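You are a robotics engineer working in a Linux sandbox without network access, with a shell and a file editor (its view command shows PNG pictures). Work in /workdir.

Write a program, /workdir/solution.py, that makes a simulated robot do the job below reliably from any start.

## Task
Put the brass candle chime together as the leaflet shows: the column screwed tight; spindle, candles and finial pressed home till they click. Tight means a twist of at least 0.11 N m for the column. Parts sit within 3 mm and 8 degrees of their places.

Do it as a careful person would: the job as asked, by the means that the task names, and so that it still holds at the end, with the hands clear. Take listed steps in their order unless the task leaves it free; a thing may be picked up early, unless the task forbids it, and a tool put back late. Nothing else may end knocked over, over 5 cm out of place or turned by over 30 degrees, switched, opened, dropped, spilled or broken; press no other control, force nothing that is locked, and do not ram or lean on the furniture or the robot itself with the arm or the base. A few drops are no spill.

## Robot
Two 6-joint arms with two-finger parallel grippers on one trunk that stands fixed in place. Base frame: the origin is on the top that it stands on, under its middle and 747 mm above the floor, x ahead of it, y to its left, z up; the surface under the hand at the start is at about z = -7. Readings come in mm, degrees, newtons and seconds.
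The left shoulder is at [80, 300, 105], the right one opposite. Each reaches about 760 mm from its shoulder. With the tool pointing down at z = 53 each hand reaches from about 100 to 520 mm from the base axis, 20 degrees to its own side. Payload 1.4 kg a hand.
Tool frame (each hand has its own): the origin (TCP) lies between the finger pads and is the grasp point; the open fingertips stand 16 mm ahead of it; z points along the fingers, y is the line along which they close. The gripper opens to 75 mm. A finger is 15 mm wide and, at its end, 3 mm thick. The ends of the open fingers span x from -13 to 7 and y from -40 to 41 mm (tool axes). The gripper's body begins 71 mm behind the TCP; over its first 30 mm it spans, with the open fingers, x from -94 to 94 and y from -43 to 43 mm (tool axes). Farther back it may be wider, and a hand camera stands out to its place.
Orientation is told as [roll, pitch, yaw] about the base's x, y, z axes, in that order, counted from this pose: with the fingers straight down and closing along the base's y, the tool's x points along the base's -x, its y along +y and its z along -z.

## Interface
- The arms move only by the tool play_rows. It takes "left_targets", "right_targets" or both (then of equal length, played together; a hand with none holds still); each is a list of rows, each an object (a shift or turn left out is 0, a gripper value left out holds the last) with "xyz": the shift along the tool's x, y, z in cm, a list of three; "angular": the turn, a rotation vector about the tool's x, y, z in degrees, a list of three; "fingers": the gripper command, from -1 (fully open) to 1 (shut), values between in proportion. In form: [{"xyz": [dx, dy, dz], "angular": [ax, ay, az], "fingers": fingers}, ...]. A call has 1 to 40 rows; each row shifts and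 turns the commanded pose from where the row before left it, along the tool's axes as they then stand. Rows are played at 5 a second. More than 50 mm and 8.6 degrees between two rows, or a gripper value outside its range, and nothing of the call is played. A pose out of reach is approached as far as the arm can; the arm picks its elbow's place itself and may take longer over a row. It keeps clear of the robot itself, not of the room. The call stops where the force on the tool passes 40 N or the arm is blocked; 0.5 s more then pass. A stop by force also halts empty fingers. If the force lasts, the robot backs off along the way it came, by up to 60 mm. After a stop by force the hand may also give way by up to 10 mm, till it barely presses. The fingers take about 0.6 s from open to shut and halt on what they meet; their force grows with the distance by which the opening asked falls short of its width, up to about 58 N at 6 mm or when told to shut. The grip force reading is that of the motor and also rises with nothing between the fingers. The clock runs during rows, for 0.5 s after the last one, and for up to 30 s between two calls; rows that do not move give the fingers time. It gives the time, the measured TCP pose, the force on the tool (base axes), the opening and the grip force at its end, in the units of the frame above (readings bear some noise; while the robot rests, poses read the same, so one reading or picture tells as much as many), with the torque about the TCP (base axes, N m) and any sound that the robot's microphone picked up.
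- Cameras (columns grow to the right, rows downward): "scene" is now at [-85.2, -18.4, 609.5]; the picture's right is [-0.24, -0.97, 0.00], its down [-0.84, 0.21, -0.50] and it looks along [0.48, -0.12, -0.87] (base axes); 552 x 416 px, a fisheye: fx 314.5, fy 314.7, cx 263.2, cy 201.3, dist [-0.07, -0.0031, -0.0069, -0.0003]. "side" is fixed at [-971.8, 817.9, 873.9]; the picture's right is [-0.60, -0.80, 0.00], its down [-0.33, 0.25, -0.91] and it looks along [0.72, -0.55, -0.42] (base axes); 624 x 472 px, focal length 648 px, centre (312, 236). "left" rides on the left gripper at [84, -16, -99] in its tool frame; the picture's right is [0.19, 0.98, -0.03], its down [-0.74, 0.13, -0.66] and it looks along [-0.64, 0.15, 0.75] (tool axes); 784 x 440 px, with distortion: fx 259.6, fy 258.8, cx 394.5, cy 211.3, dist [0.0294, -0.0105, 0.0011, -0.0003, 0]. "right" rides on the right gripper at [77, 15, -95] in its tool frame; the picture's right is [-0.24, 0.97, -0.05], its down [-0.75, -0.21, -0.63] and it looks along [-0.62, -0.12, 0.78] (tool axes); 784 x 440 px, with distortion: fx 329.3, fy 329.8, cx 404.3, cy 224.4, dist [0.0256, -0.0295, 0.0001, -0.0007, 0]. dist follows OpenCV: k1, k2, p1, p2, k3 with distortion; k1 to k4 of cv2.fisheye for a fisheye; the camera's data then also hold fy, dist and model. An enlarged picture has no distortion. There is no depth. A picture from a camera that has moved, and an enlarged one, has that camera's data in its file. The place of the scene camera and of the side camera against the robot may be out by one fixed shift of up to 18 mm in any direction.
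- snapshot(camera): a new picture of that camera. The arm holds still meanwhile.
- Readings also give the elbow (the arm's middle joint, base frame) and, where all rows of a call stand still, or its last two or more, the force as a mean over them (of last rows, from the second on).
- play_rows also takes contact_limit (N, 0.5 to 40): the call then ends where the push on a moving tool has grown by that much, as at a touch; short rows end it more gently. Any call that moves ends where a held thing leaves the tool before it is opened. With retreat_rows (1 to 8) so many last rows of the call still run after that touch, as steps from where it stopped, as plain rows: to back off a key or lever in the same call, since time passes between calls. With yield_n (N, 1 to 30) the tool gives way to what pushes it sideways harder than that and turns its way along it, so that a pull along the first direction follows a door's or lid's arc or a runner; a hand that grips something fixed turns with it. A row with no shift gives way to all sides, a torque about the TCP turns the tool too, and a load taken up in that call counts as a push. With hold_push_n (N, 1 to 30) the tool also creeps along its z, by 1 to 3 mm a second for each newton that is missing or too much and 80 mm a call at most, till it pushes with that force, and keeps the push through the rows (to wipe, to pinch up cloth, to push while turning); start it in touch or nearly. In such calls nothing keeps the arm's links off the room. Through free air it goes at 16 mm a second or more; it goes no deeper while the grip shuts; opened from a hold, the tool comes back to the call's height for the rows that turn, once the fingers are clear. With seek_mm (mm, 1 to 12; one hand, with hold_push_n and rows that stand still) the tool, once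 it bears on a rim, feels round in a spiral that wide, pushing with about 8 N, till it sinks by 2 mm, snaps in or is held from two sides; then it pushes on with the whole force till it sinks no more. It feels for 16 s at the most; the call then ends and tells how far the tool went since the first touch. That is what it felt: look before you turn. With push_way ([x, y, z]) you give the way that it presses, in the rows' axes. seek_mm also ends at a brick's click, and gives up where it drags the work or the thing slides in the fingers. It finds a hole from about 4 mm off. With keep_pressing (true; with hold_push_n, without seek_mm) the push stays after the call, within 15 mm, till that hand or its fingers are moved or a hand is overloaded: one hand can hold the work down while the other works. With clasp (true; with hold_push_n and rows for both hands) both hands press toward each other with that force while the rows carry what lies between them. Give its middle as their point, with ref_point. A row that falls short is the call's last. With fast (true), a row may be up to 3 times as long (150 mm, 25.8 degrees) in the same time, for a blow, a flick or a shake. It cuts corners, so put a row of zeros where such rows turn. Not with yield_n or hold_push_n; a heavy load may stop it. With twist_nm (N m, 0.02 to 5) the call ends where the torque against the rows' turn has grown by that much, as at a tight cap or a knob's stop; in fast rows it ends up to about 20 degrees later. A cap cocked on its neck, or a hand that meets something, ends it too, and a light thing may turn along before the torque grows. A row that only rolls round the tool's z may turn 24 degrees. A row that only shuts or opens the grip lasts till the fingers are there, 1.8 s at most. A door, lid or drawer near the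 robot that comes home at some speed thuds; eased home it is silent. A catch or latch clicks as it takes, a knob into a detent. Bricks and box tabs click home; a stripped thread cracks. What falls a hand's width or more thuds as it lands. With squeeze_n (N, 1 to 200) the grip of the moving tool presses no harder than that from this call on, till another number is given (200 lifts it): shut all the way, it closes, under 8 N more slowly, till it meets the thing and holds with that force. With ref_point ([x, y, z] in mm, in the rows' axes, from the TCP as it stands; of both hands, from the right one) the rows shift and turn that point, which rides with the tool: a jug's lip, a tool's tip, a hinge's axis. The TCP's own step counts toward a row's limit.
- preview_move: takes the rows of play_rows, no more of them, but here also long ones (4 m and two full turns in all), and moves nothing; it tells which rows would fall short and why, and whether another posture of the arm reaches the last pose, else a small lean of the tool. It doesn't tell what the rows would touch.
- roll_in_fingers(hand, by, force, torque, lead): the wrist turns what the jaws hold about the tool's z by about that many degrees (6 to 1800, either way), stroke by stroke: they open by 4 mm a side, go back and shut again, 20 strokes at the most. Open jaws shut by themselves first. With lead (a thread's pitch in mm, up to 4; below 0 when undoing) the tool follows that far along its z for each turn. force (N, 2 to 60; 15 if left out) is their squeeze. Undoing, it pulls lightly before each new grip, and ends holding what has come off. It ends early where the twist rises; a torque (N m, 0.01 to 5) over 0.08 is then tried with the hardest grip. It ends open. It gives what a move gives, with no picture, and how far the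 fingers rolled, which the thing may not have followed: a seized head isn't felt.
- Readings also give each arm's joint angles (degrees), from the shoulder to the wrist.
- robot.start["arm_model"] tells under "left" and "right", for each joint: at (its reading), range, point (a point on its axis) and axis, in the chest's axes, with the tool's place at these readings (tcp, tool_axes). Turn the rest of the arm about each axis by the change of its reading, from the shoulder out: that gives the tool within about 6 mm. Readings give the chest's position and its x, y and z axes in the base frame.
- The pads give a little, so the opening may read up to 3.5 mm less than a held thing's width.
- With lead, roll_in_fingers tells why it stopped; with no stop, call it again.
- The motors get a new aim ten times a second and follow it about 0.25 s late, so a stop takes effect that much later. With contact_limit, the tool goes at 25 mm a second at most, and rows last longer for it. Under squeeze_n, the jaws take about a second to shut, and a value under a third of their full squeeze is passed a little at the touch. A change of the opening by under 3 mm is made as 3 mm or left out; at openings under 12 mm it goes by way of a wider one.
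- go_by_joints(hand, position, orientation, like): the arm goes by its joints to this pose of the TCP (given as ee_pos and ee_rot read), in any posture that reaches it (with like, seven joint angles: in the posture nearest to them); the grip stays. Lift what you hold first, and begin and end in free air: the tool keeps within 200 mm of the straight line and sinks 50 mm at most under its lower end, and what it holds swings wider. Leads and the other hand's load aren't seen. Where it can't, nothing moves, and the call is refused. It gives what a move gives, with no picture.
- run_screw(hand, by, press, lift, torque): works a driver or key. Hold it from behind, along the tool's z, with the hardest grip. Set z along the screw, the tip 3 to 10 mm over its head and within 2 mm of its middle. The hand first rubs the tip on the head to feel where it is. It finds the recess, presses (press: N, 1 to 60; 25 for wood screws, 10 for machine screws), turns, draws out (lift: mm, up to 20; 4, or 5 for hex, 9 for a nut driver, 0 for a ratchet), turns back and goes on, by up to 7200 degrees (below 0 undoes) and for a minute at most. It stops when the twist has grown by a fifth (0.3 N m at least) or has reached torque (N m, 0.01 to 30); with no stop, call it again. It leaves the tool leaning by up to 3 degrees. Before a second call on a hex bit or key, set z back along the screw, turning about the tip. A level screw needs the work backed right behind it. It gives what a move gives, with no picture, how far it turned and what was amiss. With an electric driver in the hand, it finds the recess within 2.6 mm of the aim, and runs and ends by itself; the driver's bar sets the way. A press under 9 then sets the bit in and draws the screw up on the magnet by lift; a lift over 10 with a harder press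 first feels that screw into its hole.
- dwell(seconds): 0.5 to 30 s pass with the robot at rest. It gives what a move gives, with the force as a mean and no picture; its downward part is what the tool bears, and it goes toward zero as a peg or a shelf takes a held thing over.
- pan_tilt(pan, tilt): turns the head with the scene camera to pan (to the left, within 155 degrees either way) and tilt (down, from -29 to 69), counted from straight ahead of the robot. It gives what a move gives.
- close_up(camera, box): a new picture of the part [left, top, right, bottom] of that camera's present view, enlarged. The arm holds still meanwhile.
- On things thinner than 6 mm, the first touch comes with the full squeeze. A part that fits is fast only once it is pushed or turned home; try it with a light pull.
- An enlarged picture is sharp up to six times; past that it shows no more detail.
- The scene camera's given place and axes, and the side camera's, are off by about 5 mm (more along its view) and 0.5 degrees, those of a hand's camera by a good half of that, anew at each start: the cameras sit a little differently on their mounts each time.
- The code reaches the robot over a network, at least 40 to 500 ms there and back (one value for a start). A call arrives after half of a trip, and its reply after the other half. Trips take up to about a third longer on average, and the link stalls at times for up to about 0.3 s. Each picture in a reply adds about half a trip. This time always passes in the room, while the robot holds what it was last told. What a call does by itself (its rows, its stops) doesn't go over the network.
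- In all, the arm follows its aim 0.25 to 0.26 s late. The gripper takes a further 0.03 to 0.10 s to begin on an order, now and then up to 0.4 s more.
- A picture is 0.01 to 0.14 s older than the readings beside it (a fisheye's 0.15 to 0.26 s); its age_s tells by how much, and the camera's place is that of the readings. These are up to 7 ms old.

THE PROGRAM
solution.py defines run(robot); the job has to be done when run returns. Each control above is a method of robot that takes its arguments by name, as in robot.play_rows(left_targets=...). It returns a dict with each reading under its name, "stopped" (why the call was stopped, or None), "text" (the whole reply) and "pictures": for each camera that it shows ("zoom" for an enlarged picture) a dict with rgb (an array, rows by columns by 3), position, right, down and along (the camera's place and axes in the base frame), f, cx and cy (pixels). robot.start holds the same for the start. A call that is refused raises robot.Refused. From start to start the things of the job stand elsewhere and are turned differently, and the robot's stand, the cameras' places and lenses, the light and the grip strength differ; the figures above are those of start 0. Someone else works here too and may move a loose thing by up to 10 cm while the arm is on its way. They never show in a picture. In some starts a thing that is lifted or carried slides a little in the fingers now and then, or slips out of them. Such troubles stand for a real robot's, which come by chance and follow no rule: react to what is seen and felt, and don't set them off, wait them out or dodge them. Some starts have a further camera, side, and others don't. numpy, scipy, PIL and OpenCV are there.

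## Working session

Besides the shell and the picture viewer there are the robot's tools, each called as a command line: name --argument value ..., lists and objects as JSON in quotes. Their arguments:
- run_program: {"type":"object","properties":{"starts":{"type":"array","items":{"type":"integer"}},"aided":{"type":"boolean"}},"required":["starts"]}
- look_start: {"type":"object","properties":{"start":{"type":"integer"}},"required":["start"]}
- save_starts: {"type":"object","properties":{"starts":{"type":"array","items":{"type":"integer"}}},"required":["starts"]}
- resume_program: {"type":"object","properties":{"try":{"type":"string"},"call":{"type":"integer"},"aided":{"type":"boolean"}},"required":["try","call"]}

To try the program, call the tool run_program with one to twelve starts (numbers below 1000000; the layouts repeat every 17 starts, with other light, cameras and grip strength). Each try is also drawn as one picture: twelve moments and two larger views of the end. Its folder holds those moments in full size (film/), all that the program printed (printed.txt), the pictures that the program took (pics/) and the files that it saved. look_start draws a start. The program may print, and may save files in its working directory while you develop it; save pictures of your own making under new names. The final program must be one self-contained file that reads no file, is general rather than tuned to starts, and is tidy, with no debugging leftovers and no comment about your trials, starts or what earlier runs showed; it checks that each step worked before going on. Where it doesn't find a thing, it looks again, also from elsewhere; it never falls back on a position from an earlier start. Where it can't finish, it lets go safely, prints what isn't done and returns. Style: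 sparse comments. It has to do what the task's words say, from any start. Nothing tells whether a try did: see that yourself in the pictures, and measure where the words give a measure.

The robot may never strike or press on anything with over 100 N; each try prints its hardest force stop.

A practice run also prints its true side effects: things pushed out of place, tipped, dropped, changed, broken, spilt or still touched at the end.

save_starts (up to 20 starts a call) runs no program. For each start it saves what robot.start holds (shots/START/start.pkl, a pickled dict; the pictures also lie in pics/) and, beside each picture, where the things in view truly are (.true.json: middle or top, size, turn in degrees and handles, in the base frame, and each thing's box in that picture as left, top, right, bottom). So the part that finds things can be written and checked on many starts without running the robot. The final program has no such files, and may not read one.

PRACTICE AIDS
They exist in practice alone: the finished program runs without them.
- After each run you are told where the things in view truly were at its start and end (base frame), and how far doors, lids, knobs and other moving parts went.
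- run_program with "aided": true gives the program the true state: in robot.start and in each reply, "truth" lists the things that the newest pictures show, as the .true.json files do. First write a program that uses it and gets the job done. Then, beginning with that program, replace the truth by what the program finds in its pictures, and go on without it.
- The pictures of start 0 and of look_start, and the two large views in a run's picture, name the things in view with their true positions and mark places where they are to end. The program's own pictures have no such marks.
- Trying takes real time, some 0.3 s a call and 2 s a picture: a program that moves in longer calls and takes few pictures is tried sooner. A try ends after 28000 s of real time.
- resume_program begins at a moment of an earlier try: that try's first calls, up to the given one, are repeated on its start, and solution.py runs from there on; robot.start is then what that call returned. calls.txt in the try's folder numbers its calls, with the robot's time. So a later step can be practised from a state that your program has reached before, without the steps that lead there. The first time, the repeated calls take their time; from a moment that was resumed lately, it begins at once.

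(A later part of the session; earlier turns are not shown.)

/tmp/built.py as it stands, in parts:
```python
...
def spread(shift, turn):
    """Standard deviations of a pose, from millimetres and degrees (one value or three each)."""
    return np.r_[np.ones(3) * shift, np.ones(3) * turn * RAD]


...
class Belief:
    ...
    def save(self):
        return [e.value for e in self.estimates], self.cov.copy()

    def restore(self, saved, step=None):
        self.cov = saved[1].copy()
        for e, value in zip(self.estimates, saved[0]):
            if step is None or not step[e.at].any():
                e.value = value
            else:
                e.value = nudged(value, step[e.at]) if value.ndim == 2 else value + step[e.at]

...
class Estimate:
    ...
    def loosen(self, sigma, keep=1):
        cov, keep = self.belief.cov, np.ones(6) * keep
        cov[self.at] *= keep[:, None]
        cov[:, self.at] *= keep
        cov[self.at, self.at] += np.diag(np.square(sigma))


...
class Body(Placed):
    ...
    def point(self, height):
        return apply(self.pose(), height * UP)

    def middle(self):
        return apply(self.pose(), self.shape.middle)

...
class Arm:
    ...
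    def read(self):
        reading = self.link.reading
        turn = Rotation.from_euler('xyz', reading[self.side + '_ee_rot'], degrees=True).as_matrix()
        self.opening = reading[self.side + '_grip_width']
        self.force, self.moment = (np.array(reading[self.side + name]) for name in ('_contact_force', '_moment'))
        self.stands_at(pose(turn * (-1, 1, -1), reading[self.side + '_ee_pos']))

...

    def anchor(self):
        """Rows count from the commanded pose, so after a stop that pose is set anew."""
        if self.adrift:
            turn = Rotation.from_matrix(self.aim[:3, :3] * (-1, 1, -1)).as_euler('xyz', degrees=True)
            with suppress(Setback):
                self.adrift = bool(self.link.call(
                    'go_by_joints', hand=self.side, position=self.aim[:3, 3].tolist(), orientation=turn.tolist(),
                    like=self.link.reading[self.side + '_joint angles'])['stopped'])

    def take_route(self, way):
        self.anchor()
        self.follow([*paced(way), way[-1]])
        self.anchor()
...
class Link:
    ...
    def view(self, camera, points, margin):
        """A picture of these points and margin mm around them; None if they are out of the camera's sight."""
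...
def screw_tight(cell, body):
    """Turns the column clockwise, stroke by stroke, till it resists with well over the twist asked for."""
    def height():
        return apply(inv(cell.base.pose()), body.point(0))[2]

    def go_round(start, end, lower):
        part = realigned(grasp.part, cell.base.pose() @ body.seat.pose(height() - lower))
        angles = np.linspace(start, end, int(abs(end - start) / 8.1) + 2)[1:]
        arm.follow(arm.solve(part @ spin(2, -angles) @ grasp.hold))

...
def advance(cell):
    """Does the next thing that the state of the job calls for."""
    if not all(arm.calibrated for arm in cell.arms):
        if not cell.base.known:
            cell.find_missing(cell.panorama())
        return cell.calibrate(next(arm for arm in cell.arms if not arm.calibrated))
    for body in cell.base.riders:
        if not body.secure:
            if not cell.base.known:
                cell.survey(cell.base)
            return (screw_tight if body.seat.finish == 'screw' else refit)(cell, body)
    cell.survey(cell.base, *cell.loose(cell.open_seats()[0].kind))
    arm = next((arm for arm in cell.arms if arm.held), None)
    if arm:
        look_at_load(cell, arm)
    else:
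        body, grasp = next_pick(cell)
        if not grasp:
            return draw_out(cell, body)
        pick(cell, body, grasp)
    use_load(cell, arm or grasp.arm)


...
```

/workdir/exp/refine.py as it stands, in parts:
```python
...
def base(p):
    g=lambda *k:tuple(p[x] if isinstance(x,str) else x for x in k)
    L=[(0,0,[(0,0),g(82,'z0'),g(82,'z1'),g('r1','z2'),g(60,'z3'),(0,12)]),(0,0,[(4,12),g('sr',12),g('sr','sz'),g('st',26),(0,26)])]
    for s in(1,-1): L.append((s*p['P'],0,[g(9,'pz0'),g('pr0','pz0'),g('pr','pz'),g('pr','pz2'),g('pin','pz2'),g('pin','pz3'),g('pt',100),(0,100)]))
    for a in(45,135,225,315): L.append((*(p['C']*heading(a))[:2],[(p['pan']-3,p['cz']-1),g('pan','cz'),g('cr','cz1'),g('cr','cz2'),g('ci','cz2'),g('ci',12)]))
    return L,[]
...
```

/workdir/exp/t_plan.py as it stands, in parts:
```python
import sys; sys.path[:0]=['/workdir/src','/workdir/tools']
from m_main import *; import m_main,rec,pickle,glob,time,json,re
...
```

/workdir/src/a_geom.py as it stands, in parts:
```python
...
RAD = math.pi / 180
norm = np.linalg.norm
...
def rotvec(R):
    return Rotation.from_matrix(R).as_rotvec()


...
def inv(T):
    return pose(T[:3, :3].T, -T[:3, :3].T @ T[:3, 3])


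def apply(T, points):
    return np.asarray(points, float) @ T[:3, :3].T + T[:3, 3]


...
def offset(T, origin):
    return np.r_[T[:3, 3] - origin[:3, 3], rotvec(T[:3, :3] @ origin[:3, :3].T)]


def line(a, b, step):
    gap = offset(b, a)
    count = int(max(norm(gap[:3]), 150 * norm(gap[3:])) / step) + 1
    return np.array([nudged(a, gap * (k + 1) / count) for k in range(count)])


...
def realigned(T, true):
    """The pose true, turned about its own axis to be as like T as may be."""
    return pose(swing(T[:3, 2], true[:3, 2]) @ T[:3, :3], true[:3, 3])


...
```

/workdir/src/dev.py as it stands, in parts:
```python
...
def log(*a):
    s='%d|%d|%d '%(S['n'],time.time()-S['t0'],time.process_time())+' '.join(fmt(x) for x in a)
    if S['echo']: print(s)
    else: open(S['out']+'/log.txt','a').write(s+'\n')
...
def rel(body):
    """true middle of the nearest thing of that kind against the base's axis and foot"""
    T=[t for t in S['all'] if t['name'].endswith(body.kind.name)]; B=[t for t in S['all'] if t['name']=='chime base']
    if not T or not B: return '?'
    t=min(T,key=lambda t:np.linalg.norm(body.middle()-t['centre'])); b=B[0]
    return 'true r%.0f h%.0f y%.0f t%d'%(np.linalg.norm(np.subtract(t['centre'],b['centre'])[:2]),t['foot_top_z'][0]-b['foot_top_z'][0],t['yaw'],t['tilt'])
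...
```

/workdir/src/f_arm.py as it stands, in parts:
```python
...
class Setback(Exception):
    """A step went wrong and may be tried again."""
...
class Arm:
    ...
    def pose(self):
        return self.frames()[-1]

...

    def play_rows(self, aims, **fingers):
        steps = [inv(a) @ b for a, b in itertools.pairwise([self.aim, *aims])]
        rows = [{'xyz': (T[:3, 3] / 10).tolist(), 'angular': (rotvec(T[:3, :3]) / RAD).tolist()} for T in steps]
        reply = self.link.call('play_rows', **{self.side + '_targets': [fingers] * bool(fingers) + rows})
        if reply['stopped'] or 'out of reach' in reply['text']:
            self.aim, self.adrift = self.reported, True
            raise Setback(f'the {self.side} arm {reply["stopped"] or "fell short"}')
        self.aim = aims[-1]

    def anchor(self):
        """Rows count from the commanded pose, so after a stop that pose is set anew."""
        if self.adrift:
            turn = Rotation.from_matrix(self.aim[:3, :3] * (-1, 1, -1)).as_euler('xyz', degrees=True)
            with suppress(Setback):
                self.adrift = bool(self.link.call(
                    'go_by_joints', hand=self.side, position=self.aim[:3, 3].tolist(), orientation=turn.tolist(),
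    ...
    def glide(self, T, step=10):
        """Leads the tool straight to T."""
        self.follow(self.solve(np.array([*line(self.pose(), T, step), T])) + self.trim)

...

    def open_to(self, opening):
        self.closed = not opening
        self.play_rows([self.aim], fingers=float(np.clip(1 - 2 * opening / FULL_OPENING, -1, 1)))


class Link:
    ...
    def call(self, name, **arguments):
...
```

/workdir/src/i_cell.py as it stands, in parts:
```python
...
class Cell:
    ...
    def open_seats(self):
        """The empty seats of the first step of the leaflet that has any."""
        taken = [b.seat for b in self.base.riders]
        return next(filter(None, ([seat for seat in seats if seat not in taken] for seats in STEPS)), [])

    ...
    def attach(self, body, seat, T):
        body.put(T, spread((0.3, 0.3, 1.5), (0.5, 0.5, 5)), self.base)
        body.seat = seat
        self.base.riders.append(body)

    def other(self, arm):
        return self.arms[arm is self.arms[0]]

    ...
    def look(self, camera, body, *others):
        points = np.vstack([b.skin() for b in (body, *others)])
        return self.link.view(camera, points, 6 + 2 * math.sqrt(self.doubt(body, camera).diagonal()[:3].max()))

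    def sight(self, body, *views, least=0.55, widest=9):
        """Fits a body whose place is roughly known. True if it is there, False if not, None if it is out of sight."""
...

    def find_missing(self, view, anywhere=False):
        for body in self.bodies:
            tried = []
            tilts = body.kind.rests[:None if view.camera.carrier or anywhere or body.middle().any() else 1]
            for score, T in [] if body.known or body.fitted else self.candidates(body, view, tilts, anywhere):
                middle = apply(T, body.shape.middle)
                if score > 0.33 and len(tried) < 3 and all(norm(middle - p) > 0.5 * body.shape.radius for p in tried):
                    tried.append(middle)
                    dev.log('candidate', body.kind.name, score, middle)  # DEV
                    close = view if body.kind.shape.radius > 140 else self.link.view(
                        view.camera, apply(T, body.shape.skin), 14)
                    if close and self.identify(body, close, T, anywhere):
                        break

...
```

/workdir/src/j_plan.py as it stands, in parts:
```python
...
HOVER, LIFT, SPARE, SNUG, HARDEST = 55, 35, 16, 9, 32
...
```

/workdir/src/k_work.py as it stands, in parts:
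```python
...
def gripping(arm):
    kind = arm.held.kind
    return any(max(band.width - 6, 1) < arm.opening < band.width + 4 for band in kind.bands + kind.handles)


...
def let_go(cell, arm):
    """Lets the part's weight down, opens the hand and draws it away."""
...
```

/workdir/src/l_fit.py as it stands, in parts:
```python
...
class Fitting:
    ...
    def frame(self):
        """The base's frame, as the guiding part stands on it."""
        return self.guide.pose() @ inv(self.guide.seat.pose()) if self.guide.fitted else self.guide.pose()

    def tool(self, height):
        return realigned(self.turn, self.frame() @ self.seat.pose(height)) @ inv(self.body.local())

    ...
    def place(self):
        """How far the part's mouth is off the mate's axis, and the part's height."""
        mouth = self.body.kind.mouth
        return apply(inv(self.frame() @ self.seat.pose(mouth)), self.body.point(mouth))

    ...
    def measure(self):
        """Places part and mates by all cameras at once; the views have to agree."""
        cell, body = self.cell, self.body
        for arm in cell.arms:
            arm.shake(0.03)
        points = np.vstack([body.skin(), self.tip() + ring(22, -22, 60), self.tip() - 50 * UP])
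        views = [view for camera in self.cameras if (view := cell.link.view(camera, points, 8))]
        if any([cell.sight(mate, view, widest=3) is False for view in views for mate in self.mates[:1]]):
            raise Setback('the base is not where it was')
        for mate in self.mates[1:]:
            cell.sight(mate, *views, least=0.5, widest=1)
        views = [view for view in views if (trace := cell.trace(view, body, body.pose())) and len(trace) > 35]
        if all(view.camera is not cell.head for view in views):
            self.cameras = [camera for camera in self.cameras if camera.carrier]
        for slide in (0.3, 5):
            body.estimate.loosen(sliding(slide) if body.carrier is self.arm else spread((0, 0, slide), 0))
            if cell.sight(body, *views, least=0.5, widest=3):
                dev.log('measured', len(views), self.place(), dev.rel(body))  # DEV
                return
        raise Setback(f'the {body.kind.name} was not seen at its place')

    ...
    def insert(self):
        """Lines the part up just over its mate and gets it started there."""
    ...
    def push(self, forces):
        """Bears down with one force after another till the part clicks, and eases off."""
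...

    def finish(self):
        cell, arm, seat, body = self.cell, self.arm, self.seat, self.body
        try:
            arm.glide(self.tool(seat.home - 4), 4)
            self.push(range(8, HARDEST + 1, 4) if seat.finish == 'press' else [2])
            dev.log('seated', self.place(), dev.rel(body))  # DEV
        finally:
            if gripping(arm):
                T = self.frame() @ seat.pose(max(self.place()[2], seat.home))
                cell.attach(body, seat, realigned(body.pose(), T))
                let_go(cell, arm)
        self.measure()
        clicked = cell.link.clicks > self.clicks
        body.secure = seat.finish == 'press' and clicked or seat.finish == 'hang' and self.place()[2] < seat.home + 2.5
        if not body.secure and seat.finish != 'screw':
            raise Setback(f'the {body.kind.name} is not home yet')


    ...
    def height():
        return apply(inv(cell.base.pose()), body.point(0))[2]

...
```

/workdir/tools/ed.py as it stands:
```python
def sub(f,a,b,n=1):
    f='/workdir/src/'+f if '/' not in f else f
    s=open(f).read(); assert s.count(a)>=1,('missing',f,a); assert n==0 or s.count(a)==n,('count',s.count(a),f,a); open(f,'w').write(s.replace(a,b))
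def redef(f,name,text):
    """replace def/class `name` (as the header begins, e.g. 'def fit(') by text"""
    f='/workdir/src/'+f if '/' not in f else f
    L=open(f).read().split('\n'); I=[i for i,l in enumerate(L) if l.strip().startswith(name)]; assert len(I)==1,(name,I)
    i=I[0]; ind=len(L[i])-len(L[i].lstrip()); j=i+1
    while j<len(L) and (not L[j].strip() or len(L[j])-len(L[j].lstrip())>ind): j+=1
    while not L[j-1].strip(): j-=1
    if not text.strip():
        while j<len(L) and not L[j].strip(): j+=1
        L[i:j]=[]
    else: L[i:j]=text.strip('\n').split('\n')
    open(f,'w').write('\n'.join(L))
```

```bash
cd /workdir && cat > /tmp/e.py <<'EOF'
import sys; sys.path.insert(0,'/workdir/tools')
from ed import *
redef('f_arm.py','def play_rows(','''
    def play_rows(self, aims, **fingers):
        legs = list(itertools.pairwise([self.aim, *aims]))
        steps = [inv(a) @ b for a, b in legs]
        rows = [{'xyz': (T[:3, 3] / 10).tolist(), 'angular': (rotvec(T[:3, :3]) / RAD).tolist()} for T in steps]
        reply = self.link.call('play_rows', **{self.side + '_targets': [fingers] * bool(fingers) + rows})
        self.aim = aims[-1]
        if reply['stopped']:
            self.aim, self.adrift = self.reported, True
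            raise Setback(f'the {self.side} arm {reply["stopped"]}')
        if 'out of reach' in reply['text']:
            way = np.vstack([line(a, b, 3) for a, b in legs])
            self.aim, self.adrift = min(way, key=lambda T: norm(offset(T, self.reported) / spread(3, 1))), True
            raise Setback(f'the {self.side} arm fell short')
''')
sub('f_arm.py','''    def open_to(self, opening):
''','''    def open_to(self, opening):
        self.anchor()
''')
sub('l_fit.py','''            if cell.sight(body, *views, least=0.5, widest=3):
''','''            groups = [views, *([view] for view in views if body.fitted)]
            if any(cell.sight(body, *group, least=0.5, widest=3) for group in groups):
''')
redef('l_fit.py','def finish(','''
    def finish(self):
        cell, arm, seat, body = self.cell, self.arm, self.seat, self.body
        try:
            arm.glide(self.tool(seat.home - 4), 4)
            self.push(range(8, HARDEST + 1, 4) if seat.finish == 'press' else [2])
            dev.log('seated', self.place(), dev.rel(body))  # DEV
        finally:
            T = self.frame() @ seat.pose(max(self.place()[2] * gripping(arm), seat.home))
            cell.attach(body, seat, realigned(body.pose(), T))
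            body.secure = seat.finish == 'press' and cell.link.clicks > self.clicks
            let_go(cell, arm)
        self.measure()
        body.secure |= cell.hangs_home(body)
        if not body.secure and seat.finish != 'screw':
            raise Setback(f'the {body.kind.name} is not home yet')
''')
sub('i_cell.py','''    def other(self, arm):
''','''    def height(self, body):
        return apply(inv(self.base.pose()), body.point(0))[2]

    def hangs_home(self, body):
        return body.seat.finish == 'hang' and self.height(body) < body.seat.home + 2.5

    def other(self, arm):
''')
EOF
python3 /tmp/e.py; grep -h "measured" runs/038*/log.txt runs/039*/log.txt runs/034*/log.txt | awk '{print}' | grep -E "h(7[0-9]|15[3-8]) " | cut -d' ' -f2- | sort -t h -k2 | head -90
```

```text
measured 3 [ -0.32   0.12 154.92] true r1 h155 y-140 t0
measured 3 [  0.56  -0.27 154.87] true r1 h155 y-19 t0
measured 3 [  0.39  -0.29 154.81] true r0 h155 y-38 t0
measured 3 [  0.22  -0.25 155.01] true r1 h155 y-64 t0
measured 3 [  0.35  -0.26 154.89] true r1 h155 y-68 t0
measured 3 [ -0.39  -0.2  154.96] true r0 h155 y139 t0
measured 3 [  0.22  -0.39 155.09] true r0 h155 y56 t0
measured 3 [  0.39  -0.3  154.96] true r1 h155 y77 t0
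measured 3 [  0.29  -0.35 155.35] true r1 h156 y-166 t0
measured 3 [  0.05  -0.34 155.03] true r0 h156 y-68 t0
measured 3 [ -0.28   0.2  154.89] true r0 h156 y111 t0
measured 3 [  0.4   -0.27 154.86] true r1 h156 y17 t0
measured 2 [  0.36  -0.24 155.75] true r0 h156 y41 t1
measured 3 [ -0.33   0.16 154.86] true r1 h156 y7 t0
measured 2 [ 0.09 -0.06 70.98] true r54 h71 y-118 t0
measured 3 [ 0.11  0.33 70.93] true r54 h71 y-12 t0
measured 2 [-0.13  0.17 70.31] true r53 h71 y-128 t0
measured 2 [-0.01 -0.15 71.03] true r53 h71 y-130 t0
measured 2 [ 0.46  0.1  70.33] true r55 h71 y-136 t0
measured 2 [ 0.31  0.22 71.04] true r55 h71 y-139 t0
measured 2 [-0.34 -0.07 70.99] true r54 h71 y-139 t0
measured 3 [ 0.07  0.17 70.85] true r54 h71 y-147 t0
measured 2 [ 0.31 -0.05 70.92] true r54 h71 y-15 t0
measured 2 [ 0.29  0.09 71.18] true r53 h71 y-155 t0
measured 2 [ 0.24  0.21 71.04] true r54 h71 y-169 t0
measured 3 [-0.13 -0.06 71.44] true r54 h71 y-174 t0
measured 3 [ 0.08  0.18 70.98] true r54 h71 y-47 t0
measured 3 [-0.39  0.04 71.07] true r54 h71 y-52 t0
measured 3 [ 0.29  0.35 71.02] true r54 h71 y-59 t0
measured 3 [-0.41  0.15 71.  ] true r53 h71 y-60 t0
measured 3 [-0.27  0.04 70.98] true r54 h71 y-84 t0
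measured 1 [ 0.1   0.12 70.61] true r55 h71 y-86 t0
measured 2 [-0.33  0.05 71.03] true r55 h71 y-95 t0
measured 3 [-0.3   0.15 70.81] true r53 h71 y-97 t0
measured 2 [ 0.25  0.11 70.94] true r53 h71 y100 t0
measured 2 [-0.01  0.16 71.04] true r54 h71 y124 t0
measured 3 [ 0.04 -0.3  70.97] true r53 h71 y140 t0
measured 3 [-0.11  0.33 71.08] true r54 h71 y140 t0
measured 3 [ 0.1  -0.26 71.02] true r54 h71 y159 t0
measured 2 [-0.09  0.24 71.  ] true r53 h71 y23 t0
measured 3 [-0.43 -0.23 70.89] true r54 h71 y32 t0
measured 3 [-0.21 -0.05 71.07] true r53 h71 y42 t0
measured 2 [ 0.09 -0.28 70.52] true r54 h71 y53 t0
measured 2 [-0.12  0.52 71.1 ] true r54 h71 y6 t0
measured 3 [-0.18  0.27 70.91] true r54 h71 y66 t0
measured 3 [-0.24  0.15 71.06] true r55 h71 y70 t0
measured 3 [ 0.22 -0.42 74.71] true r1 h75 y-156 t0
measured 3 [-0.33  0.25 74.88] true r1 h75 y111 t0
measured 2 [ 0.48  0.04 75.01] true r0 h75 y12 t0
measured 3 [-0.    0.11 74.72] true r0 h75 y156 t0
measured 3 [-0.02  0.43 74.69] true r1 h75 y16 t0
measured 3 [-0.13 -0.09 74.63] true r0 h75 y163 t0
measured 3 [ 0.23 -0.17 74.73] true r1 h75 y174 t0
measured 2 [ 0.21 -0.51 74.84] true r1 h75 y19 t0
measured 3 [ 0.37  0.32 74.93] true r0 h76 y-34 t0
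measured 3 [-0.33  0.3  74.8 ] true r0 h76 y-35 t0
measured 2 [ 0.39 -0.04 74.72] true r0 h76 y-43 t0
measured 2 [-0.46 -0.22 74.8 ] true r1 h76 y-44 t0
measured 2 [ 0.15  0.41 74.99] true r1 h76 y43 t0
measured 2 [ 0.07 -0.09 79.25] true r0 h79 y-176 t0
measured 3 [ 0.03 -0.02 79.4 ] true r0 h79 y-39 t0
measured 3 [ 0.03  0.05 79.48] true r0 h79 y-57 t0
measured 2 [-0.15 -0.05 79.34] true r0 h79 y-65 t0
measured 2 [ 0.05  0.01 79.4 ] true r0 h79 y133 t0
measured 2 [ 0.02  0.01 79.32] true r0 h79 y144 t0
measured 2 [-0.03  0.01 79.04] true r0 h79 y154 t0
measured 2 [-0.05  0.06 79.65] true r0 h79 y167 t0
measured 3 [-0.01  0.03 79.58] true r0 h79 y41 t0
measured 2 [ 0.07 -0.05 79.31] true r0 h79 y71 t0
measured 2 [ 0.05 -0.   78.2 ] true r0 h79 y96 t0
```

```bash
cd /workdir && cat > /tmp/e.py <<'EOF'
import sys; sys.path.insert(0,'/workdir/tools')
from ed import *
redef('f_arm.py','def anchor(','''
    def anchor(self):
        """Rows count from the commanded pose, so after a stop that pose is set anew."""
        if self.adrift:
            T = self.reported
            turn = Rotation.from_matrix(T[:3, :3] * (-1, 1, -1)).as_euler('xyz', degrees=True)
            with suppress(Setback):
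                self.adrift = bool(self.link.call(
                    'go_by_joints', hand=self.side, position=T[:3, 3].tolist(), orientation=turn.tolist(),
                    like=self.link.reading[self.side + '_joint angles'])['stopped'])
                self.aim = self.reported if self.adrift else T
''')
sub('i_cell.py','''    def find_missing(self, view, anywhere=False):
        for body in self.bodies:
            tried = []
''','''    def find_seated(self, body, camera):
        """A part that was lost over its seat may have dropped into it."""
        for seat in self.open_seats():
            T, saved = self.base.pose() @ seat.pose(), self.belief.save()
            if seat.kind is body.kind and not body.known and norm((body.middle() - T[:3, 3])[:2]) < 25:
                self.attach(body, seat, realigned(body.pose(), T))
                if not self.sight(body, self.look(camera, body), least=0.7 * body.kind.contrast):
                    self.base.riders.pop().carrier = None
                    self.belief.restore(saved)

    def find_missing(self, view, anywhere=False):
        for body in self.bodies:
            self.find_seated(body, view.camera)
            tried = []
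''')
sub('l_fit.py','''    def height():
        return apply(inv(cell.base.pose()), body.point(0))[2]

''','')
s=open('/workdir/src/l_fit.py').read().replace(' height()',' cell.height(body)').replace('(height()','(cell.height(body)'); open('/workdir/src/l_fit.py','w').write(s)
sub('m_main.py','''    for body in cell.base.riders:
        if cell.sight(body, view, least=0.35''','''    for body in cell.base.riders:
        body.estimate.loosen(spread(0, (0, 0, body.kind.period / 3)))
        if cell.sight(body, view, least=0.35''')
EOF
python3 /tmp/e.py; grep -n "height(" src/l_fit.py; python3 tools/build.py /tmp/built.py -u; for d in runs/034* runs/038*; do grep -B3 "left the tool" $d/log.txt | grep -v "^--" | cut -c1-170 | head -4; done
```

```text
145:        part = realigned(grasp.part, cell.base.pose() @ body.seat.pose(cell.height(body) - lower))
161:    grasp, sweep = turning_grasp(cell, body, cell.height(body) - body.seat.home + 3)
176:        dev.log('stroke', turn, twists[-13:], cell.height(body), dev.rel(body))  # DEV
183:    dev.log('screwed', body.secure, cell.height(body), dev.rel(body))  # DEV
184:    body.secure &= cell.height(body) < body.seat.home + 2
unused run
unused numpy
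unused __len__
2312 lines
368|803|38   sight #257 r/base:0.82(211,0.67) [ 0.6 -0.1  0. ] [2.4 1.6 1.7] 0.00
368|803|38   sight #258 r/parto:0.98(49,0.16) [0.7 1.  1.1] [0.9 0.7 0.9] 0.00
369|804|38   sight #259 r/bell:0.90(135,0.68) [-0.  0. -0.] [0.8 2.1 2.1] 0.00
370|806|38   >> play_rows stopped in row 5 (right hand): the held thing left the tool; the commanded pose is now the measured one [stopped in row 5 (right hand): the held
748|1870|111   sight #634 r/fini:0.86(130,0.74) [-0.5  0.   0.3] [2.4 1.  2.4] 0.00
748|1870|111 in hand [ 0.46 -0.33  0.23 -0.12  0.83  0.68] 17.30
748|1872|113 PUT finial [167.4   55.65   4.54] [-0.97  0.24  0.09]
749|1876|113   >> play_rows stopped in row 6 (right hand): the held thing left the tool; the commanded pose is now the measured one [stopped in row 6 (right hand): the he
97|236|25   sight #98 r/colu:0.75(239,1.00) [0.2 0.1 0.2] [1.1 1.2 1.3] 0.00
97|236|25 grasp miss [-0.3  -0.27  0.12]
98|238|25 closed 13.50 15 [-0.4 -0.9  0.9]
99|239|25   >> play_rows stopped in row 5 (right hand): the held thing left the tool; the commanded pose is now the measured one [stopped in row 5 (right hand): the held 
```

run_program --starts '[36,39,41,43,44,46,47,49]' --aided true

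```text
start 36: the program ran to its end; ended at 2526 s after 1320 calls; force stops 0; side effects: none; picture: runs/044_start36/film.png
truly, at the start (base frame, mm): chime base middle [313.0, -23.0, 42.0], turned 82.0 degrees; boat carousel middle [232.0, -382.0, 40.0], turned 168.0 degrees; fan wheel middle [341.0, -381.0, 12.0], turned -70.0 degrees; bell middle [132.0, 189.0, 7.0], turned -130.0 degrees; bell middle [410.0, 352.0, 7.0], turned -18.0 degrees; column middle [385.0, -132.0, 4.0], turned 1.0 degrees; spindle middle [386.0, -241.0, 57.0], turned -95.0 degrees; finial middle [354.0, -220.0, 9.0], turned -170.0 degrees; chime candle middle [228.0, 205.0, 42.0], turned 101.0 degrees; chime candle middle [297.0, 237.0, 42.0], turned -116.0 degrees; chime candle middle [238.0, 139.0, 42.0], turned 1.0 degrees; chime candle middle [308.0, 148.0, 42.0], turned 31.0 degrees; brass parts board middle [304.0, -314.0, 4.0], turned -95.0 degrees; candle board middle [302.0, 193.0, 4.0], turned -83.0 degrees; leaflet middle [557.0, -7.0, 125.0], turned -89.0 degrees; yellow napkin middle [274.0, 610.0, 8.0], its own corners [[158.0, 653.0, -4.0], [195.0, 567.0, -8.0], [333.0, 515.0, -5.0], [305.0, 669.0, -4.0]], 33% lying open
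truly, at the end (base frame, mm): chime base middle [312.0, -22.0, 42.0], turned 80.0 degrees; boat carousel middle [312.0, -22.0, 107.0], turned -139.0 degrees; fan wheel middle [355.0, -43.0, 62.0], turned 138.0 degrees; bell middle [322.0, 31.0, 78.0], turned 47.0 degrees; bell middle [302.0, -75.0, 78.0], turned 51.0 degrees; column middle [312.0, -22.0, 47.0], turned 167.0 degrees; spindle middle [312.0, -22.0, 128.0], turned -48.0 degrees; finial middle [354.0, -220.0, 9.0], turned -170.0 degrees; chime candle middle [277.0, 29.0, 47.0], turned 118.0 degrees; chime candle middle [363.0, 14.0, 47.0], turned -77.0 degrees; chime candle middle [261.0, -57.0, 47.0], turned -121.0 degrees; chime candle middle [348.0, -73.0, 47.0], turned 123.0 degrees; orange t-shirt middle [206.0, -706.0, 27.0], its own corners (two of the hem, then the upper outer ends) [[161.0, -713.0, -5.0], [202.0, -718.0, -7.0], [254.0, -776.0, -7.0], [183.0, -604.0, -7.0]], the middle of its top edge [259.0, -690.0, -1.0], 20% lying open; yellow napkin middle [274.0, 610.0, 8.0], its own corners [[158.0, 653.0, -4.0], [195.0, 567.0, -8.0], [333.0, 515.0, -5.0], [305.0, 669.0, -4.0]], 33% lying open; brass parts board middle [304.0, -314.0, 4.0], turned -95.0 degrees
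Setback: the fan wheel was not seen in the right hand
Setback: the right arm stopped in row 7 (right hand): the held thing left the tool; the commanded pose is now the measured one
Setback: not found: fan wheel
Setback: not found: fan wheel
Setback: not found: fan wheel
Setback: not found: fan wheel
Setback: not found: fan wheel
Setback: not found: fan wheel
Setback: not found: fan wheel
Setback: not found: fan wheel
Setback: not found: fan wheel
Setback: not found: fan wheel
Setback: not found: fan wheel
Setback: not found: fan wheel
Setback: not found: fan wheel
Setback: not found: fan wheel
The candle was not seen in its place at the end.
Not fitted: fan wheel, finial

start 39: the program ran to its end; ended at 1328 s after 736 calls; force stops 0; side effects: none; picture: runs/044_start39/film.png
truly, at the start (base frame, mm): chime base middle [348.0, -27.0, 48.0], turned 144.0 degrees; boat carousel middle [159.0, -386.0, 41.0], turned 29.0 degrees; fan wheel middle [343.0, -382.0, 18.0], turned 66.0 degrees; bell middle [204.0, 231.0, 13.0], turned -142.0 degrees; bell middle [527.0, 304.0, 13.0], turned -2.0 degrees; column middle [229.0, -158.0, 11.0], turned 95.0 degrees; spindle middle [366.0, -241.0, 63.0], turned -94.0 degrees; finial middle [134.0, -257.0, 8.0], turned 168.0 degrees; chime candle middle [297.0, 233.0, 49.0], turned -37.0 degrees; chime candle middle [377.0, 207.0, 49.0], turned 27.0 degrees; chime candle middle [296.0, 103.0, 49.0], turned 49.0 degrees; chime candle middle [367.0, 117.0, 49.0], turned 29.0 degrees; brass parts board middle [286.0, -316.0, 10.0], turned -94.0 degrees; candle board middle [372.0, 162.0, 10.0], turned -96.0 degrees; leaflet middle [581.0, -70.0, 131.0], turned -99.0 degrees; yellow napkin middle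 [389.0, 595.0, 14.0], its own corners [[280.0, 653.0, 2.0], [305.0, 563.0, -1.0], [434.0, 493.0, 1.0], [428.0, 649.0, 3.0]], 33% lying open
truly, at the end (base frame, mm): chime base middle [348.0, -27.0, 48.0], turned 144.0 degrees; boat carousel middle [349.0, -27.0, 114.0], turned -98.0 degrees; fan wheel middle [349.0, -27.0, 166.0], turned 67.0 degrees; bell middle [392.0, -58.0, 84.0], turned -107.0 degrees; bell middle [305.0, 5.0, 84.0], turned 76.0 degrees; column middle [348.0, -27.0, 53.0], turned -2.0 degrees; spindle middle [348.0, -27.0, 135.0], turned 117.0 degrees; finial middle [348.0, -27.0, 198.0], turned -93.0 degrees; chime candle middle [339.0, 35.0, 53.0], turned -34.0 degrees; chime candle middle [358.0, -88.0, 53.0], turned -2.0 degrees; chime candle middle [287.0, -36.0, 53.0], turned -56.0 degrees; chime candle middle [410.0, -17.0, 53.0], turned 14.0 degrees; orange t-shirt middle [142.0, -699.0, 33.0], its own corners (two of the hem, then the upper outer ends) [[96.0, -700.0, 1.0], [136.0, -711.0, -1.0], [180.0, -776.0, -1.0], [133.0, -596.0, -1.0]], the middle of its top edge [197.0, -691.0, 5.0], 20% lying open; yellow napkin middle [389.0, 595.0, 14.0], its own corners [[280.0, 653.0, 2.0], [305.0, 563.0, -1.0], [434.0, 493.0, 1.0], [428.0, 649.0, 3.0]], 33% lying open; brass parts board middle [286.0, -316.0, 10.0], turned -94.0 degrees
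Setback: there is too little room round the finial
The chime is put together.

start 41: the program ran to its end; ended at 1303 s after 694 calls; force stops 0; side effects: none; picture: runs/044_start41/film.png
truly, at the start (base frame, mm): chime base middle [226.0, -95.0, 48.0], turned 70.0 degrees; boat carousel middle [178.0, -472.0, 46.0], turned 70.0 degrees; fan wheel middle [312.0, -436.0, 18.0], turned -25.0 degrees; bell middle [119.0, 82.0, 13.0], turned -171.0 degrees; bell middle [364.0, -185.0, 13.0], turned -152.0 degrees; column middle [356.0, -278.0, 16.0], turned 4.0 degrees; spindle middle [318.0, -302.0, 63.0], turned -90.0 degrees; finial middle [83.0, -452.0, 7.0], turned -167.0 degrees; chime candle middle [227.0, 134.0, 48.0], turned 153.0 degrees; chime candle middle [285.0, 162.0, 48.0], turned 168.0 degrees; chime candle middle [201.0, 61.0, 48.0], turned 63.0 degrees; chime candle middle [282.0, 71.0, 48.0], turned -16.0 degrees; leaflet middle [521.0, -144.0, 130.0], turned -93.0 degrees; brass parts board middle [242.0, -381.0, 10.0], turned -90.0 degrees; candle board middle [275.0, 100.0, 10.0], turned -95.0 degrees; yellow napkin middle [294.0, 532.0, 13.0], its own corners [[182.0, 586.0, 2.0], [211.0, 496.0, -2.0], [342.0, 431.0, 1.0], [330.0, 586.0, 2.0]], 33% lying open
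truly, at the end (base frame, mm): chime base middle [226.0, -94.0, 48.0], turned 70.0 degrees; boat carousel middle [226.0, -94.0, 113.0], turned -102.0 degrees; fan wheel middle [226.0, -94.0, 165.0], turned 22.0 degrees; bell middle [244.0, -43.0, 84.0], turned -86.0 degrees; bell middle [208.0, -145.0, 84.0], turned -124.0 degrees; column middle [226.0, -94.0, 52.0], turned -73.0 degrees; spindle middle [226.0, -94.0, 134.0], turned 115.0 degrees; finial middle [226.0, -94.0, 197.0], turned -176.0 degrees; chime candle middle [200.0, -38.0, 52.0], turned 128.0 degrees; chime candle middle [282.0, -67.0, 52.0], turned 10.0 degrees; chime candle middle [170.0, -121.0, 52.0], turned 101.0 degrees; chime candle middle [253.0, -150.0, 52.0], turned 88.0 degrees; orange t-shirt middle [92.0, -771.0, 33.0], its own corners (two of the hem, then the upper outer ends) [[46.0, -773.0, 1.0], [86.0, -782.0, -1.0], [132.0, -846.0, -1.0], [79.0, -667.0, -1.0]], the middle of its top edge [146.0, -760.0, 4.0], 20% lying open; yellow napkin middle [294.0, 532.0, 13.0], its own corners [[182.0, 586.0, 2.0], [211.0, 496.0, -2.0], [342.0, 431.0, 1.0], [330.0, 586.0, 2.0]], 33% lying open; brass parts board middle [242.0, -381.0, 10.0], turned -90.0 degrees
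The chime is put together.

start 43: the program ran to its end; ended at 1316 s after 790 calls; force stops 0; side effects: none; picture: runs/044_start43/film.png
truly, at the start (base frame, mm): chime base middle [410.0, -234.0, 42.0], turned -94.0 degrees; boat carousel middle [125.0, -440.0, 32.0], turned -139.0 degrees; fan wheel middle [431.0, -496.0, 12.0], turned -109.0 degrees; bell middle [386.0, -78.0, 7.0], turned 46.0 degrees; bell middle [292.0, 196.0, 7.0], turned 82.0 degrees; column middle [214.0, -379.0, 7.0], turned 95.0 degrees; spindle middle [443.0, -381.0, 57.0], turned -79.0 degrees; finial middle [391.0, -368.0, 9.0], turned 172.0 degrees; chime candle middle [249.0, 44.0, 42.0], turned -25.0 degrees; chime candle middle [320.0, 45.0, 42.0], turned -129.0 degrees; chime candle middle [295.0, -56.0, 42.0], turned 65.0 degrees; chime candle middle [346.0, -17.0, 42.0], turned -133.0 degrees; brass parts board middle [384.0, -474.0, 4.0], turned -79.0 degrees; yellow napkin middle [243.0, 422.0, 7.0], its own corners [[121.0, 447.0, -4.0], [171.0, 367.0, -8.0], [315.0, 336.0, -5.0], [265.0, 484.0, -4.0]], 33% lying open; leaflet middle [610.0, -184.0, 124.0], turned -80.0 degrees; candle board middle [330.0, 25.0, 4.0], turned -70.0 degrees
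truly, at the end (base frame, mm): chime base middle [410.0, -234.0, 42.0], turned -95.0 degrees; boat carousel middle [410.0, -234.0, 107.0], turned -18.0 degrees; fan wheel middle [410.0, -234.0, 159.0], turned -15.0 degrees; bell middle [407.0, -288.0, 78.0], turned 2.0 degrees; bell middle [415.0, -180.0, 78.0], turned -13.0 degrees; column middle [410.0, -234.0, 46.0], turned 154.0 degrees; spindle middle [410.0, -234.0, 128.0], turned 150.0 degrees; finial middle [410.0, -234.0, 191.0], turned -100.0 degrees; chime candle middle [370.0, -187.0, 46.0], turned 81.0 degrees; chime candle middle [458.0, -194.0, 46.0], turned -100.0 degrees; chime candle middle [363.0, -275.0, 46.0], turned 29.0 degrees; chime candle middle [451.0, -282.0, 46.0], turned 160.0 degrees; yellow napkin middle [243.0, 422.0, 7.0], its own corners [[121.0, 447.0, -4.0], [171.0, 367.0, -8.0], [315.0, 336.0, -5.0], [265.0, 484.0, -4.0]], 33% lying open; brass parts board middle [384.0, -474.0, 4.0], turned -79.0 degrees; orange t-shirt middle [366.0, -890.0, 27.0], its own corners (two of the hem, then the upper outer ends) [[322.0, -904.0, -5.0], [364.0, -903.0, -7.0], [424.0, -953.0, -7.0], [329.0, -793.0, -7.0]], the middle of its top edge [416.0, -867.0, -2.0], 20% lying open
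Setback: the right arm stopped in row 7 (right hand): the held thing left the tool; the commanded pose is now the measured one
The chime is put together.

start 44: the program ran to its end; ended at 1658 s after 827 calls; force stops 0; side effects: none; picture: runs/044_start44/film.png
truly, at the start (base frame, mm): chime base middle [257.0, -62.0, 42.0], turned -82.0 degrees; boat carousel middle [152.0, -398.0, 37.0], turned -48.0 degrees; fan wheel middle [332.0, -346.0, 12.0], turned -23.0 degrees; bell middle [196.0, 136.0, 15.0], turned -90.0 degrees; bell middle [182.0, 67.0, 11.0], turned 126.0 degrees; column middle [331.0, -517.0, 4.0], turned -157.0 degrees; spindle middle [358.0, -234.0, 57.0], turned -91.0 degrees; finial middle [217.0, -197.0, 9.0], turned 135.0 degrees; chime candle middle [220.0, 211.0, 42.0], turned 119.0 degrees; chime candle middle [325.0, 198.0, 42.0], turned 11.0 degrees; chime candle middle [232.0, 95.0, 42.0], turned -173.0 degrees; chime candle middle [303.0, 111.0, 42.0], turned 24.0 degrees; brass parts board middle [281.0, -312.0, 4.0], turned -91.0 degrees; candle board middle [305.0, 156.0, 4.0], turned -92.0 degrees; leaflet middle [542.0, -125.0, 124.0], turned -92.0 degrees; yellow napkin middle [301.0, 582.0, 7.0], its own corners [[188.0, 634.0, -4.0], [219.0, 545.0, -8.0], [352.0, 483.0, -6.0], [336.0, 638.0, -4.0]], 33% lying open
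truly, at the end (base frame, mm): chime base middle [289.0, -20.0, 42.0], turned -85.0 degrees; boat carousel middle [289.0, -20.0, 107.0], turned -89.0 degrees; fan wheel middle [289.0, -20.0, 159.0], turned 50.0 degrees; bell middle [293.0, -74.0, 78.0], turned 9.0 degrees; bell middle [285.0, 33.0, 78.0], turned -47.0 degrees; column middle [289.0, -20.0, 46.0], turned -144.0 degrees; spindle middle [289.0, -20.0, 128.0], turned -28.0 degrees; finial middle [289.0, -20.0, 191.0], turned -161.0 degrees; chime candle middle [241.0, 20.0, 46.0], turned -83.0 degrees; chime candle middle [329.0, 27.0, 46.0], turned 0.0 degrees; chime candle middle [249.0, -68.0, 46.0], turned 101.0 degrees; chime candle middle [336.0, -61.0, 46.0], turned -56.0 degrees; orange t-shirt middle [132.0, -725.0, 27.0], its own corners (two of the hem, then the upper outer ends) [[86.0, -728.0, -5.0], [126.0, -737.0, -7.0], [174.0, -799.0, -7.0], [116.0, -622.0, -7.0]], the middle of its top edge [186.0, -713.0, -2.0], 20% lying open; yellow napkin middle [301.0, 582.0, 7.0], its own corners [[188.0, 634.0, -4.0], [219.0, 545.0, -8.0], [352.0, 483.0, -6.0], [336.0, 638.0, -4.0]], 33% lying open; brass parts board middle [282.0, -312.0, 4.0], turned -92.0 degrees
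Setback: the right camera could not be tied to the base
Setback: the base is not where it was
The chime is put together.

start 46: the program ran to its end; ended at 1411 s after 802 calls; force stops 0; side effects: none; picture: runs/044_start46/film.png
truly, at the start (base frame, mm): chime base middle [397.0, -108.0, 44.0], turned -95.0 degrees; boat carousel middle [125.0, -452.0, 20.0], turned -79.0 degrees; fan wheel middle [393.0, -435.0, 14.0], turned -136.0 degrees; bell middle [385.0, 307.0, 9.0], turned -25.0 degrees; bell middle [470.0, 37.0, 9.0], turned -35.0 degrees; column middle [213.0, -170.0, 6.0], turned 22.0 degrees; spindle middle [421.0, -292.0, 59.0], turned -93.0 degrees; finial middle [175.0, -267.0, 3.0], turned -94.0 degrees; chime candle middle [282.0, 211.0, 44.0], turned 43.0 degrees; chime candle middle [342.0, 211.0, 44.0], turned 19.0 degrees; chime candle middle [244.0, 142.0, 44.0], turned -115.0 degrees; chime candle middle [298.0, 105.0, 44.0], turned -31.0 degrees; brass parts board middle [342.0, -368.0, 6.0], turned -93.0 degrees; candle board middle [334.0, 146.0, 6.0], turned -108.0 degrees; yellow napkin middle [344.0, 546.0, 9.0], its own corners [[229.0, 593.0, -2.0], [264.0, 505.0, -6.0], [400.0, 449.0, -3.0], [377.0, 603.0, -2.0]], 33% lying open; leaflet middle [616.0, -100.0, 126.0], turned -92.0 degrees
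truly, at the end (base frame, mm): chime base middle [397.0, -107.0, 44.0], turned -95.0 degrees; boat carousel middle [397.0, -107.0, 109.0], turned 29.0 degrees; fan wheel middle [397.0, -107.0, 161.0], turned 12.0 degrees; bell middle [401.0, -53.0, 80.0], turned -52.0 degrees; bell middle [392.0, -160.0, 80.0], turned 55.0 degrees; column middle [397.0, -107.0, 48.0], turned 122.0 degrees; spindle middle [397.0, -107.0, 130.0], turned -97.0 degrees; finial middle [397.0, -107.0, 193.0], turned -100.0 degrees; chime candle middle [437.0, -155.0, 48.0], turned 84.0 degrees; chime candle middle [357.0, -59.0, 48.0], turned 146.0 degrees; chime candle middle [349.0, -147.0, 48.0], turned 128.0 degrees; chime candle middle [445.0, -67.0, 48.0], turned -46.0 degrees; orange t-shirt middle [235.0, -767.0, 29.0], its own corners (two of the hem, then the upper outer ends) [[189.0, -773.0, -3.0], [230.0, -779.0, -5.0], [280.0, -839.0, -5.0], [214.0, -665.0, -5.0]], the middle of its top edge [288.0, -753.0, 0.0], 20% lying open; yellow napkin middle [344.0, 546.0, 9.0], its own corners [[229.0, 593.0, -2.0], [264.0, 505.0, -6.0], [400.0, 449.0, -3.0], [377.0, 603.0, -2.0]], 33% lying open; brass parts board middle [341.0, -368.0, 6.0], turned -93.0 degrees
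Setback: the right arm stopped in row 7 (right hand): the held thing left the tool; the commanded pose is now the measured one
Setback: there is too little room round the column
Setback: the right arm stopped in row 8 (right hand): the held thing left the tool; the commanded pose is now the measured one
Setback: the carousel was not seen in the right hand
Setback: the carousel was not seen in the right hand
Setback: the carousel was not seen in the right hand
The chime is put together.

start 47: the program ran to its end; ended at 1729 s after 825 calls; force stops 0; side effects: none; picture: runs/044_start47/film.png
truly, at the start (base frame, mm): chime base middle [365.0, -6.0, 46.0], turned -30.0 degrees; boat carousel middle [238.0, -296.0, 44.0], turned 51.0 degrees; fan wheel middle [359.0, -323.0, 16.0], turned -30.0 degrees; bell middle [191.0, 245.0, 11.0], turned 80.0 degrees; bell middle [463.0, 133.0, 19.0], turned -131.0 degrees; column middle [143.0, -151.0, 8.0], turned 6.0 degrees; spindle middle [413.0, -196.0, 61.0], turned -92.0 degrees; finial middle [326.0, -420.0, 6.0], turned -103.0 degrees; chime candle middle [339.0, 277.0, 46.0], turned -128.0 degrees; chime candle middle [417.0, 256.0, 46.0], turned 29.0 degrees; chime candle middle [322.0, 168.0, 46.0], turned -174.0 degrees; chime candle middle [388.0, 147.0, 46.0], turned 23.0 degrees; brass parts board middle [335.0, -273.0, 8.0], turned -92.0 degrees; candle board middle [402.0, 190.0, 8.0], turned -108.0 degrees; yellow napkin middle [459.0, 615.0, 11.0], its own corners [[353.0, 680.0, 0.0], [373.0, 588.0, -4.0], [497.0, 510.0, -1.0], [500.0, 666.0, 0.0]], 33% lying open; leaflet middle [617.0, -22.0, 128.0], turned -97.0 degrees
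truly, at the end (base frame, mm): chime base middle [367.0, -7.0, 46.0], turned -31.0 degrees; boat carousel middle [367.0, -7.0, 111.0], turned 144.0 degrees; fan wheel middle [367.0, -7.0, 163.0], turned 46.0 degrees; bell middle [321.0, 21.0, 82.0], turned -91.0 degrees; bell middle [414.0, -34.0, 82.0], turned -129.0 degrees; column middle [367.0, -7.0, 50.0], turned -117.0 degrees; spindle middle [367.0, -7.0, 132.0], turned -60.0 degrees; finial middle [367.0, -7.0, 195.0], turned -100.0 degrees; chime candle middle [307.0, -22.0, 50.0], turned 36.0 degrees; chime candle middle [427.0, 9.0, 50.0], turned 14.0 degrees; chime candle middle [351.0, 53.0, 50.0], turned -176.0 degrees; chime candle middle [382.0, -67.0, 50.0], turned 120.0 degrees; orange t-shirt middle [129.0, -661.0, 31.0], its own corners (two of the hem, then the upper outer ends) [[83.0, -659.0, -1.0], [122.0, -672.0, -3.0], [162.0, -740.0, -3.0], [126.0, -557.0, -3.0]], the middle of its top edge [184.0, -656.0, 3.0], 20% lying open; yellow napkin middle [459.0, 615.0, 11.0], its own corners [[353.0, 680.0, 0.0], [373.0, 588.0, -4.0], [497.0, 510.0, -1.0], [500.0, 666.0, 0.0]], 33% lying open
Setback: the column is not where it was
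The chime is put together.

start 49: the program ran to its end; ended at 1890 s after 700 calls; force stops 0; side effects: none; picture: runs/044_start49/film.png
truly, at the start (base frame, mm): chime base middle [346.0, 51.0, 45.0], turned -97.0 degrees; boat carousel middle [148.0, -188.0, 38.0], turned 118.0 degrees; fan wheel middle [318.0, -265.0, 15.0], turned 45.0 degrees; bell middle [459.0, 304.0, 18.0], turned -71.0 degrees; bell middle [476.0, 145.0, 10.0], turned 173.0 degrees; column middle [111.0, -13.0, 8.0], turned 175.0 degrees; spindle middle [369.0, -150.0, 60.0], turned -105.0 degrees; finial middle [289.0, -42.0, 5.0], turned 169.0 degrees; chime candle middle [298.0, 335.0, 46.0], turned 154.0 degrees; chime candle middle [362.0, 326.0, 46.0], turned 174.0 degrees; chime candle middle [263.0, 252.0, 46.0], turned 102.0 degrees; chime candle middle [327.0, 224.0, 46.0], turned 131.0 degrees; candle board middle [345.0, 266.0, 7.0], turned -113.0 degrees; brass parts board middle [276.0, -209.0, 7.0], turned -105.0 degrees; leaflet middle [599.0, 45.0, 128.0], turned -99.0 degrees; orange t-shirt middle [104.0, -574.0, 30.0], its own corners (two of the hem, then the upper outer ends) [[58.0, -572.0, -2.0], [97.0, -586.0, -4.0], [137.0, -653.0, -4.0], [102.0, -470.0, -4.0]], the middle of its top edge [159.0, -570.0, 2.0], 20% lying open
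truly, at the end (base frame, mm): chime base middle [346.0, 51.0, 45.0], turned -97.0 degrees; boat carousel middle [148.0, -188.0, 38.0], turned 118.0 degrees; fan wheel middle [318.0, -265.0, 15.0], turned 45.0 degrees; bell middle [459.0, 304.0, 18.0], turned -71.0 degrees; bell middle [476.0, 145.0, 10.0], turned 173.0 degrees; column middle [350.0, 66.0, 56.0], turned -89.0 degrees; spindle middle [369.0, -150.0, 60.0], turned -105.0 degrees; finial middle [289.0, -42.0, 5.0], turned 169.0 degrees; chime candle middle [298.0, 335.0, 46.0], turned 154.0 degrees; chime candle middle [362.0, 326.0, 46.0], turned 174.0 degrees; chime candle middle [263.0, 252.0, 46.0], turned 102.0 degrees; chime candle middle [327.0, 224.0, 46.0], turned 131.0 degrees; orange t-shirt middle [104.0, -574.0, 30.0], its own corners (two of the hem, then the upper outer ends) [[58.0, -572.0, -2.0], [97.0, -586.0, -4.0], [137.0, -653.0, -4.0], [102.0, -470.0, -4.0]], the middle of its top edge [159.0, -570.0, 2.0], 20% lying open; yellow napkin middle [439.0, 700.0, 11.0], its own corners [[334.0, 766.0, -1.0], [353.0, 673.0, -4.0], [477.0, 595.0, -2.0], [481.0, 751.0, -1.0]], 33% lying open
Setback: the right arm stopped in row 23 (right hand): the held thing left the tool; the commanded pose is now the measured one
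Setback: not found: column
Setback: the column is not where it was
Setback: not found: column
Setback: not found: column
Setback: not found: column
Setback: not found: column
Setback: not found: column
Setback: not found: column
Setback: not found: column
Setback: not found: column
Setback: not found: column
Setback: not found: column
Setback: not found: column
Not fitted: column, spindle, bell, bell, candle, candle, candle, candle, carousel, fan wheel, finial
```

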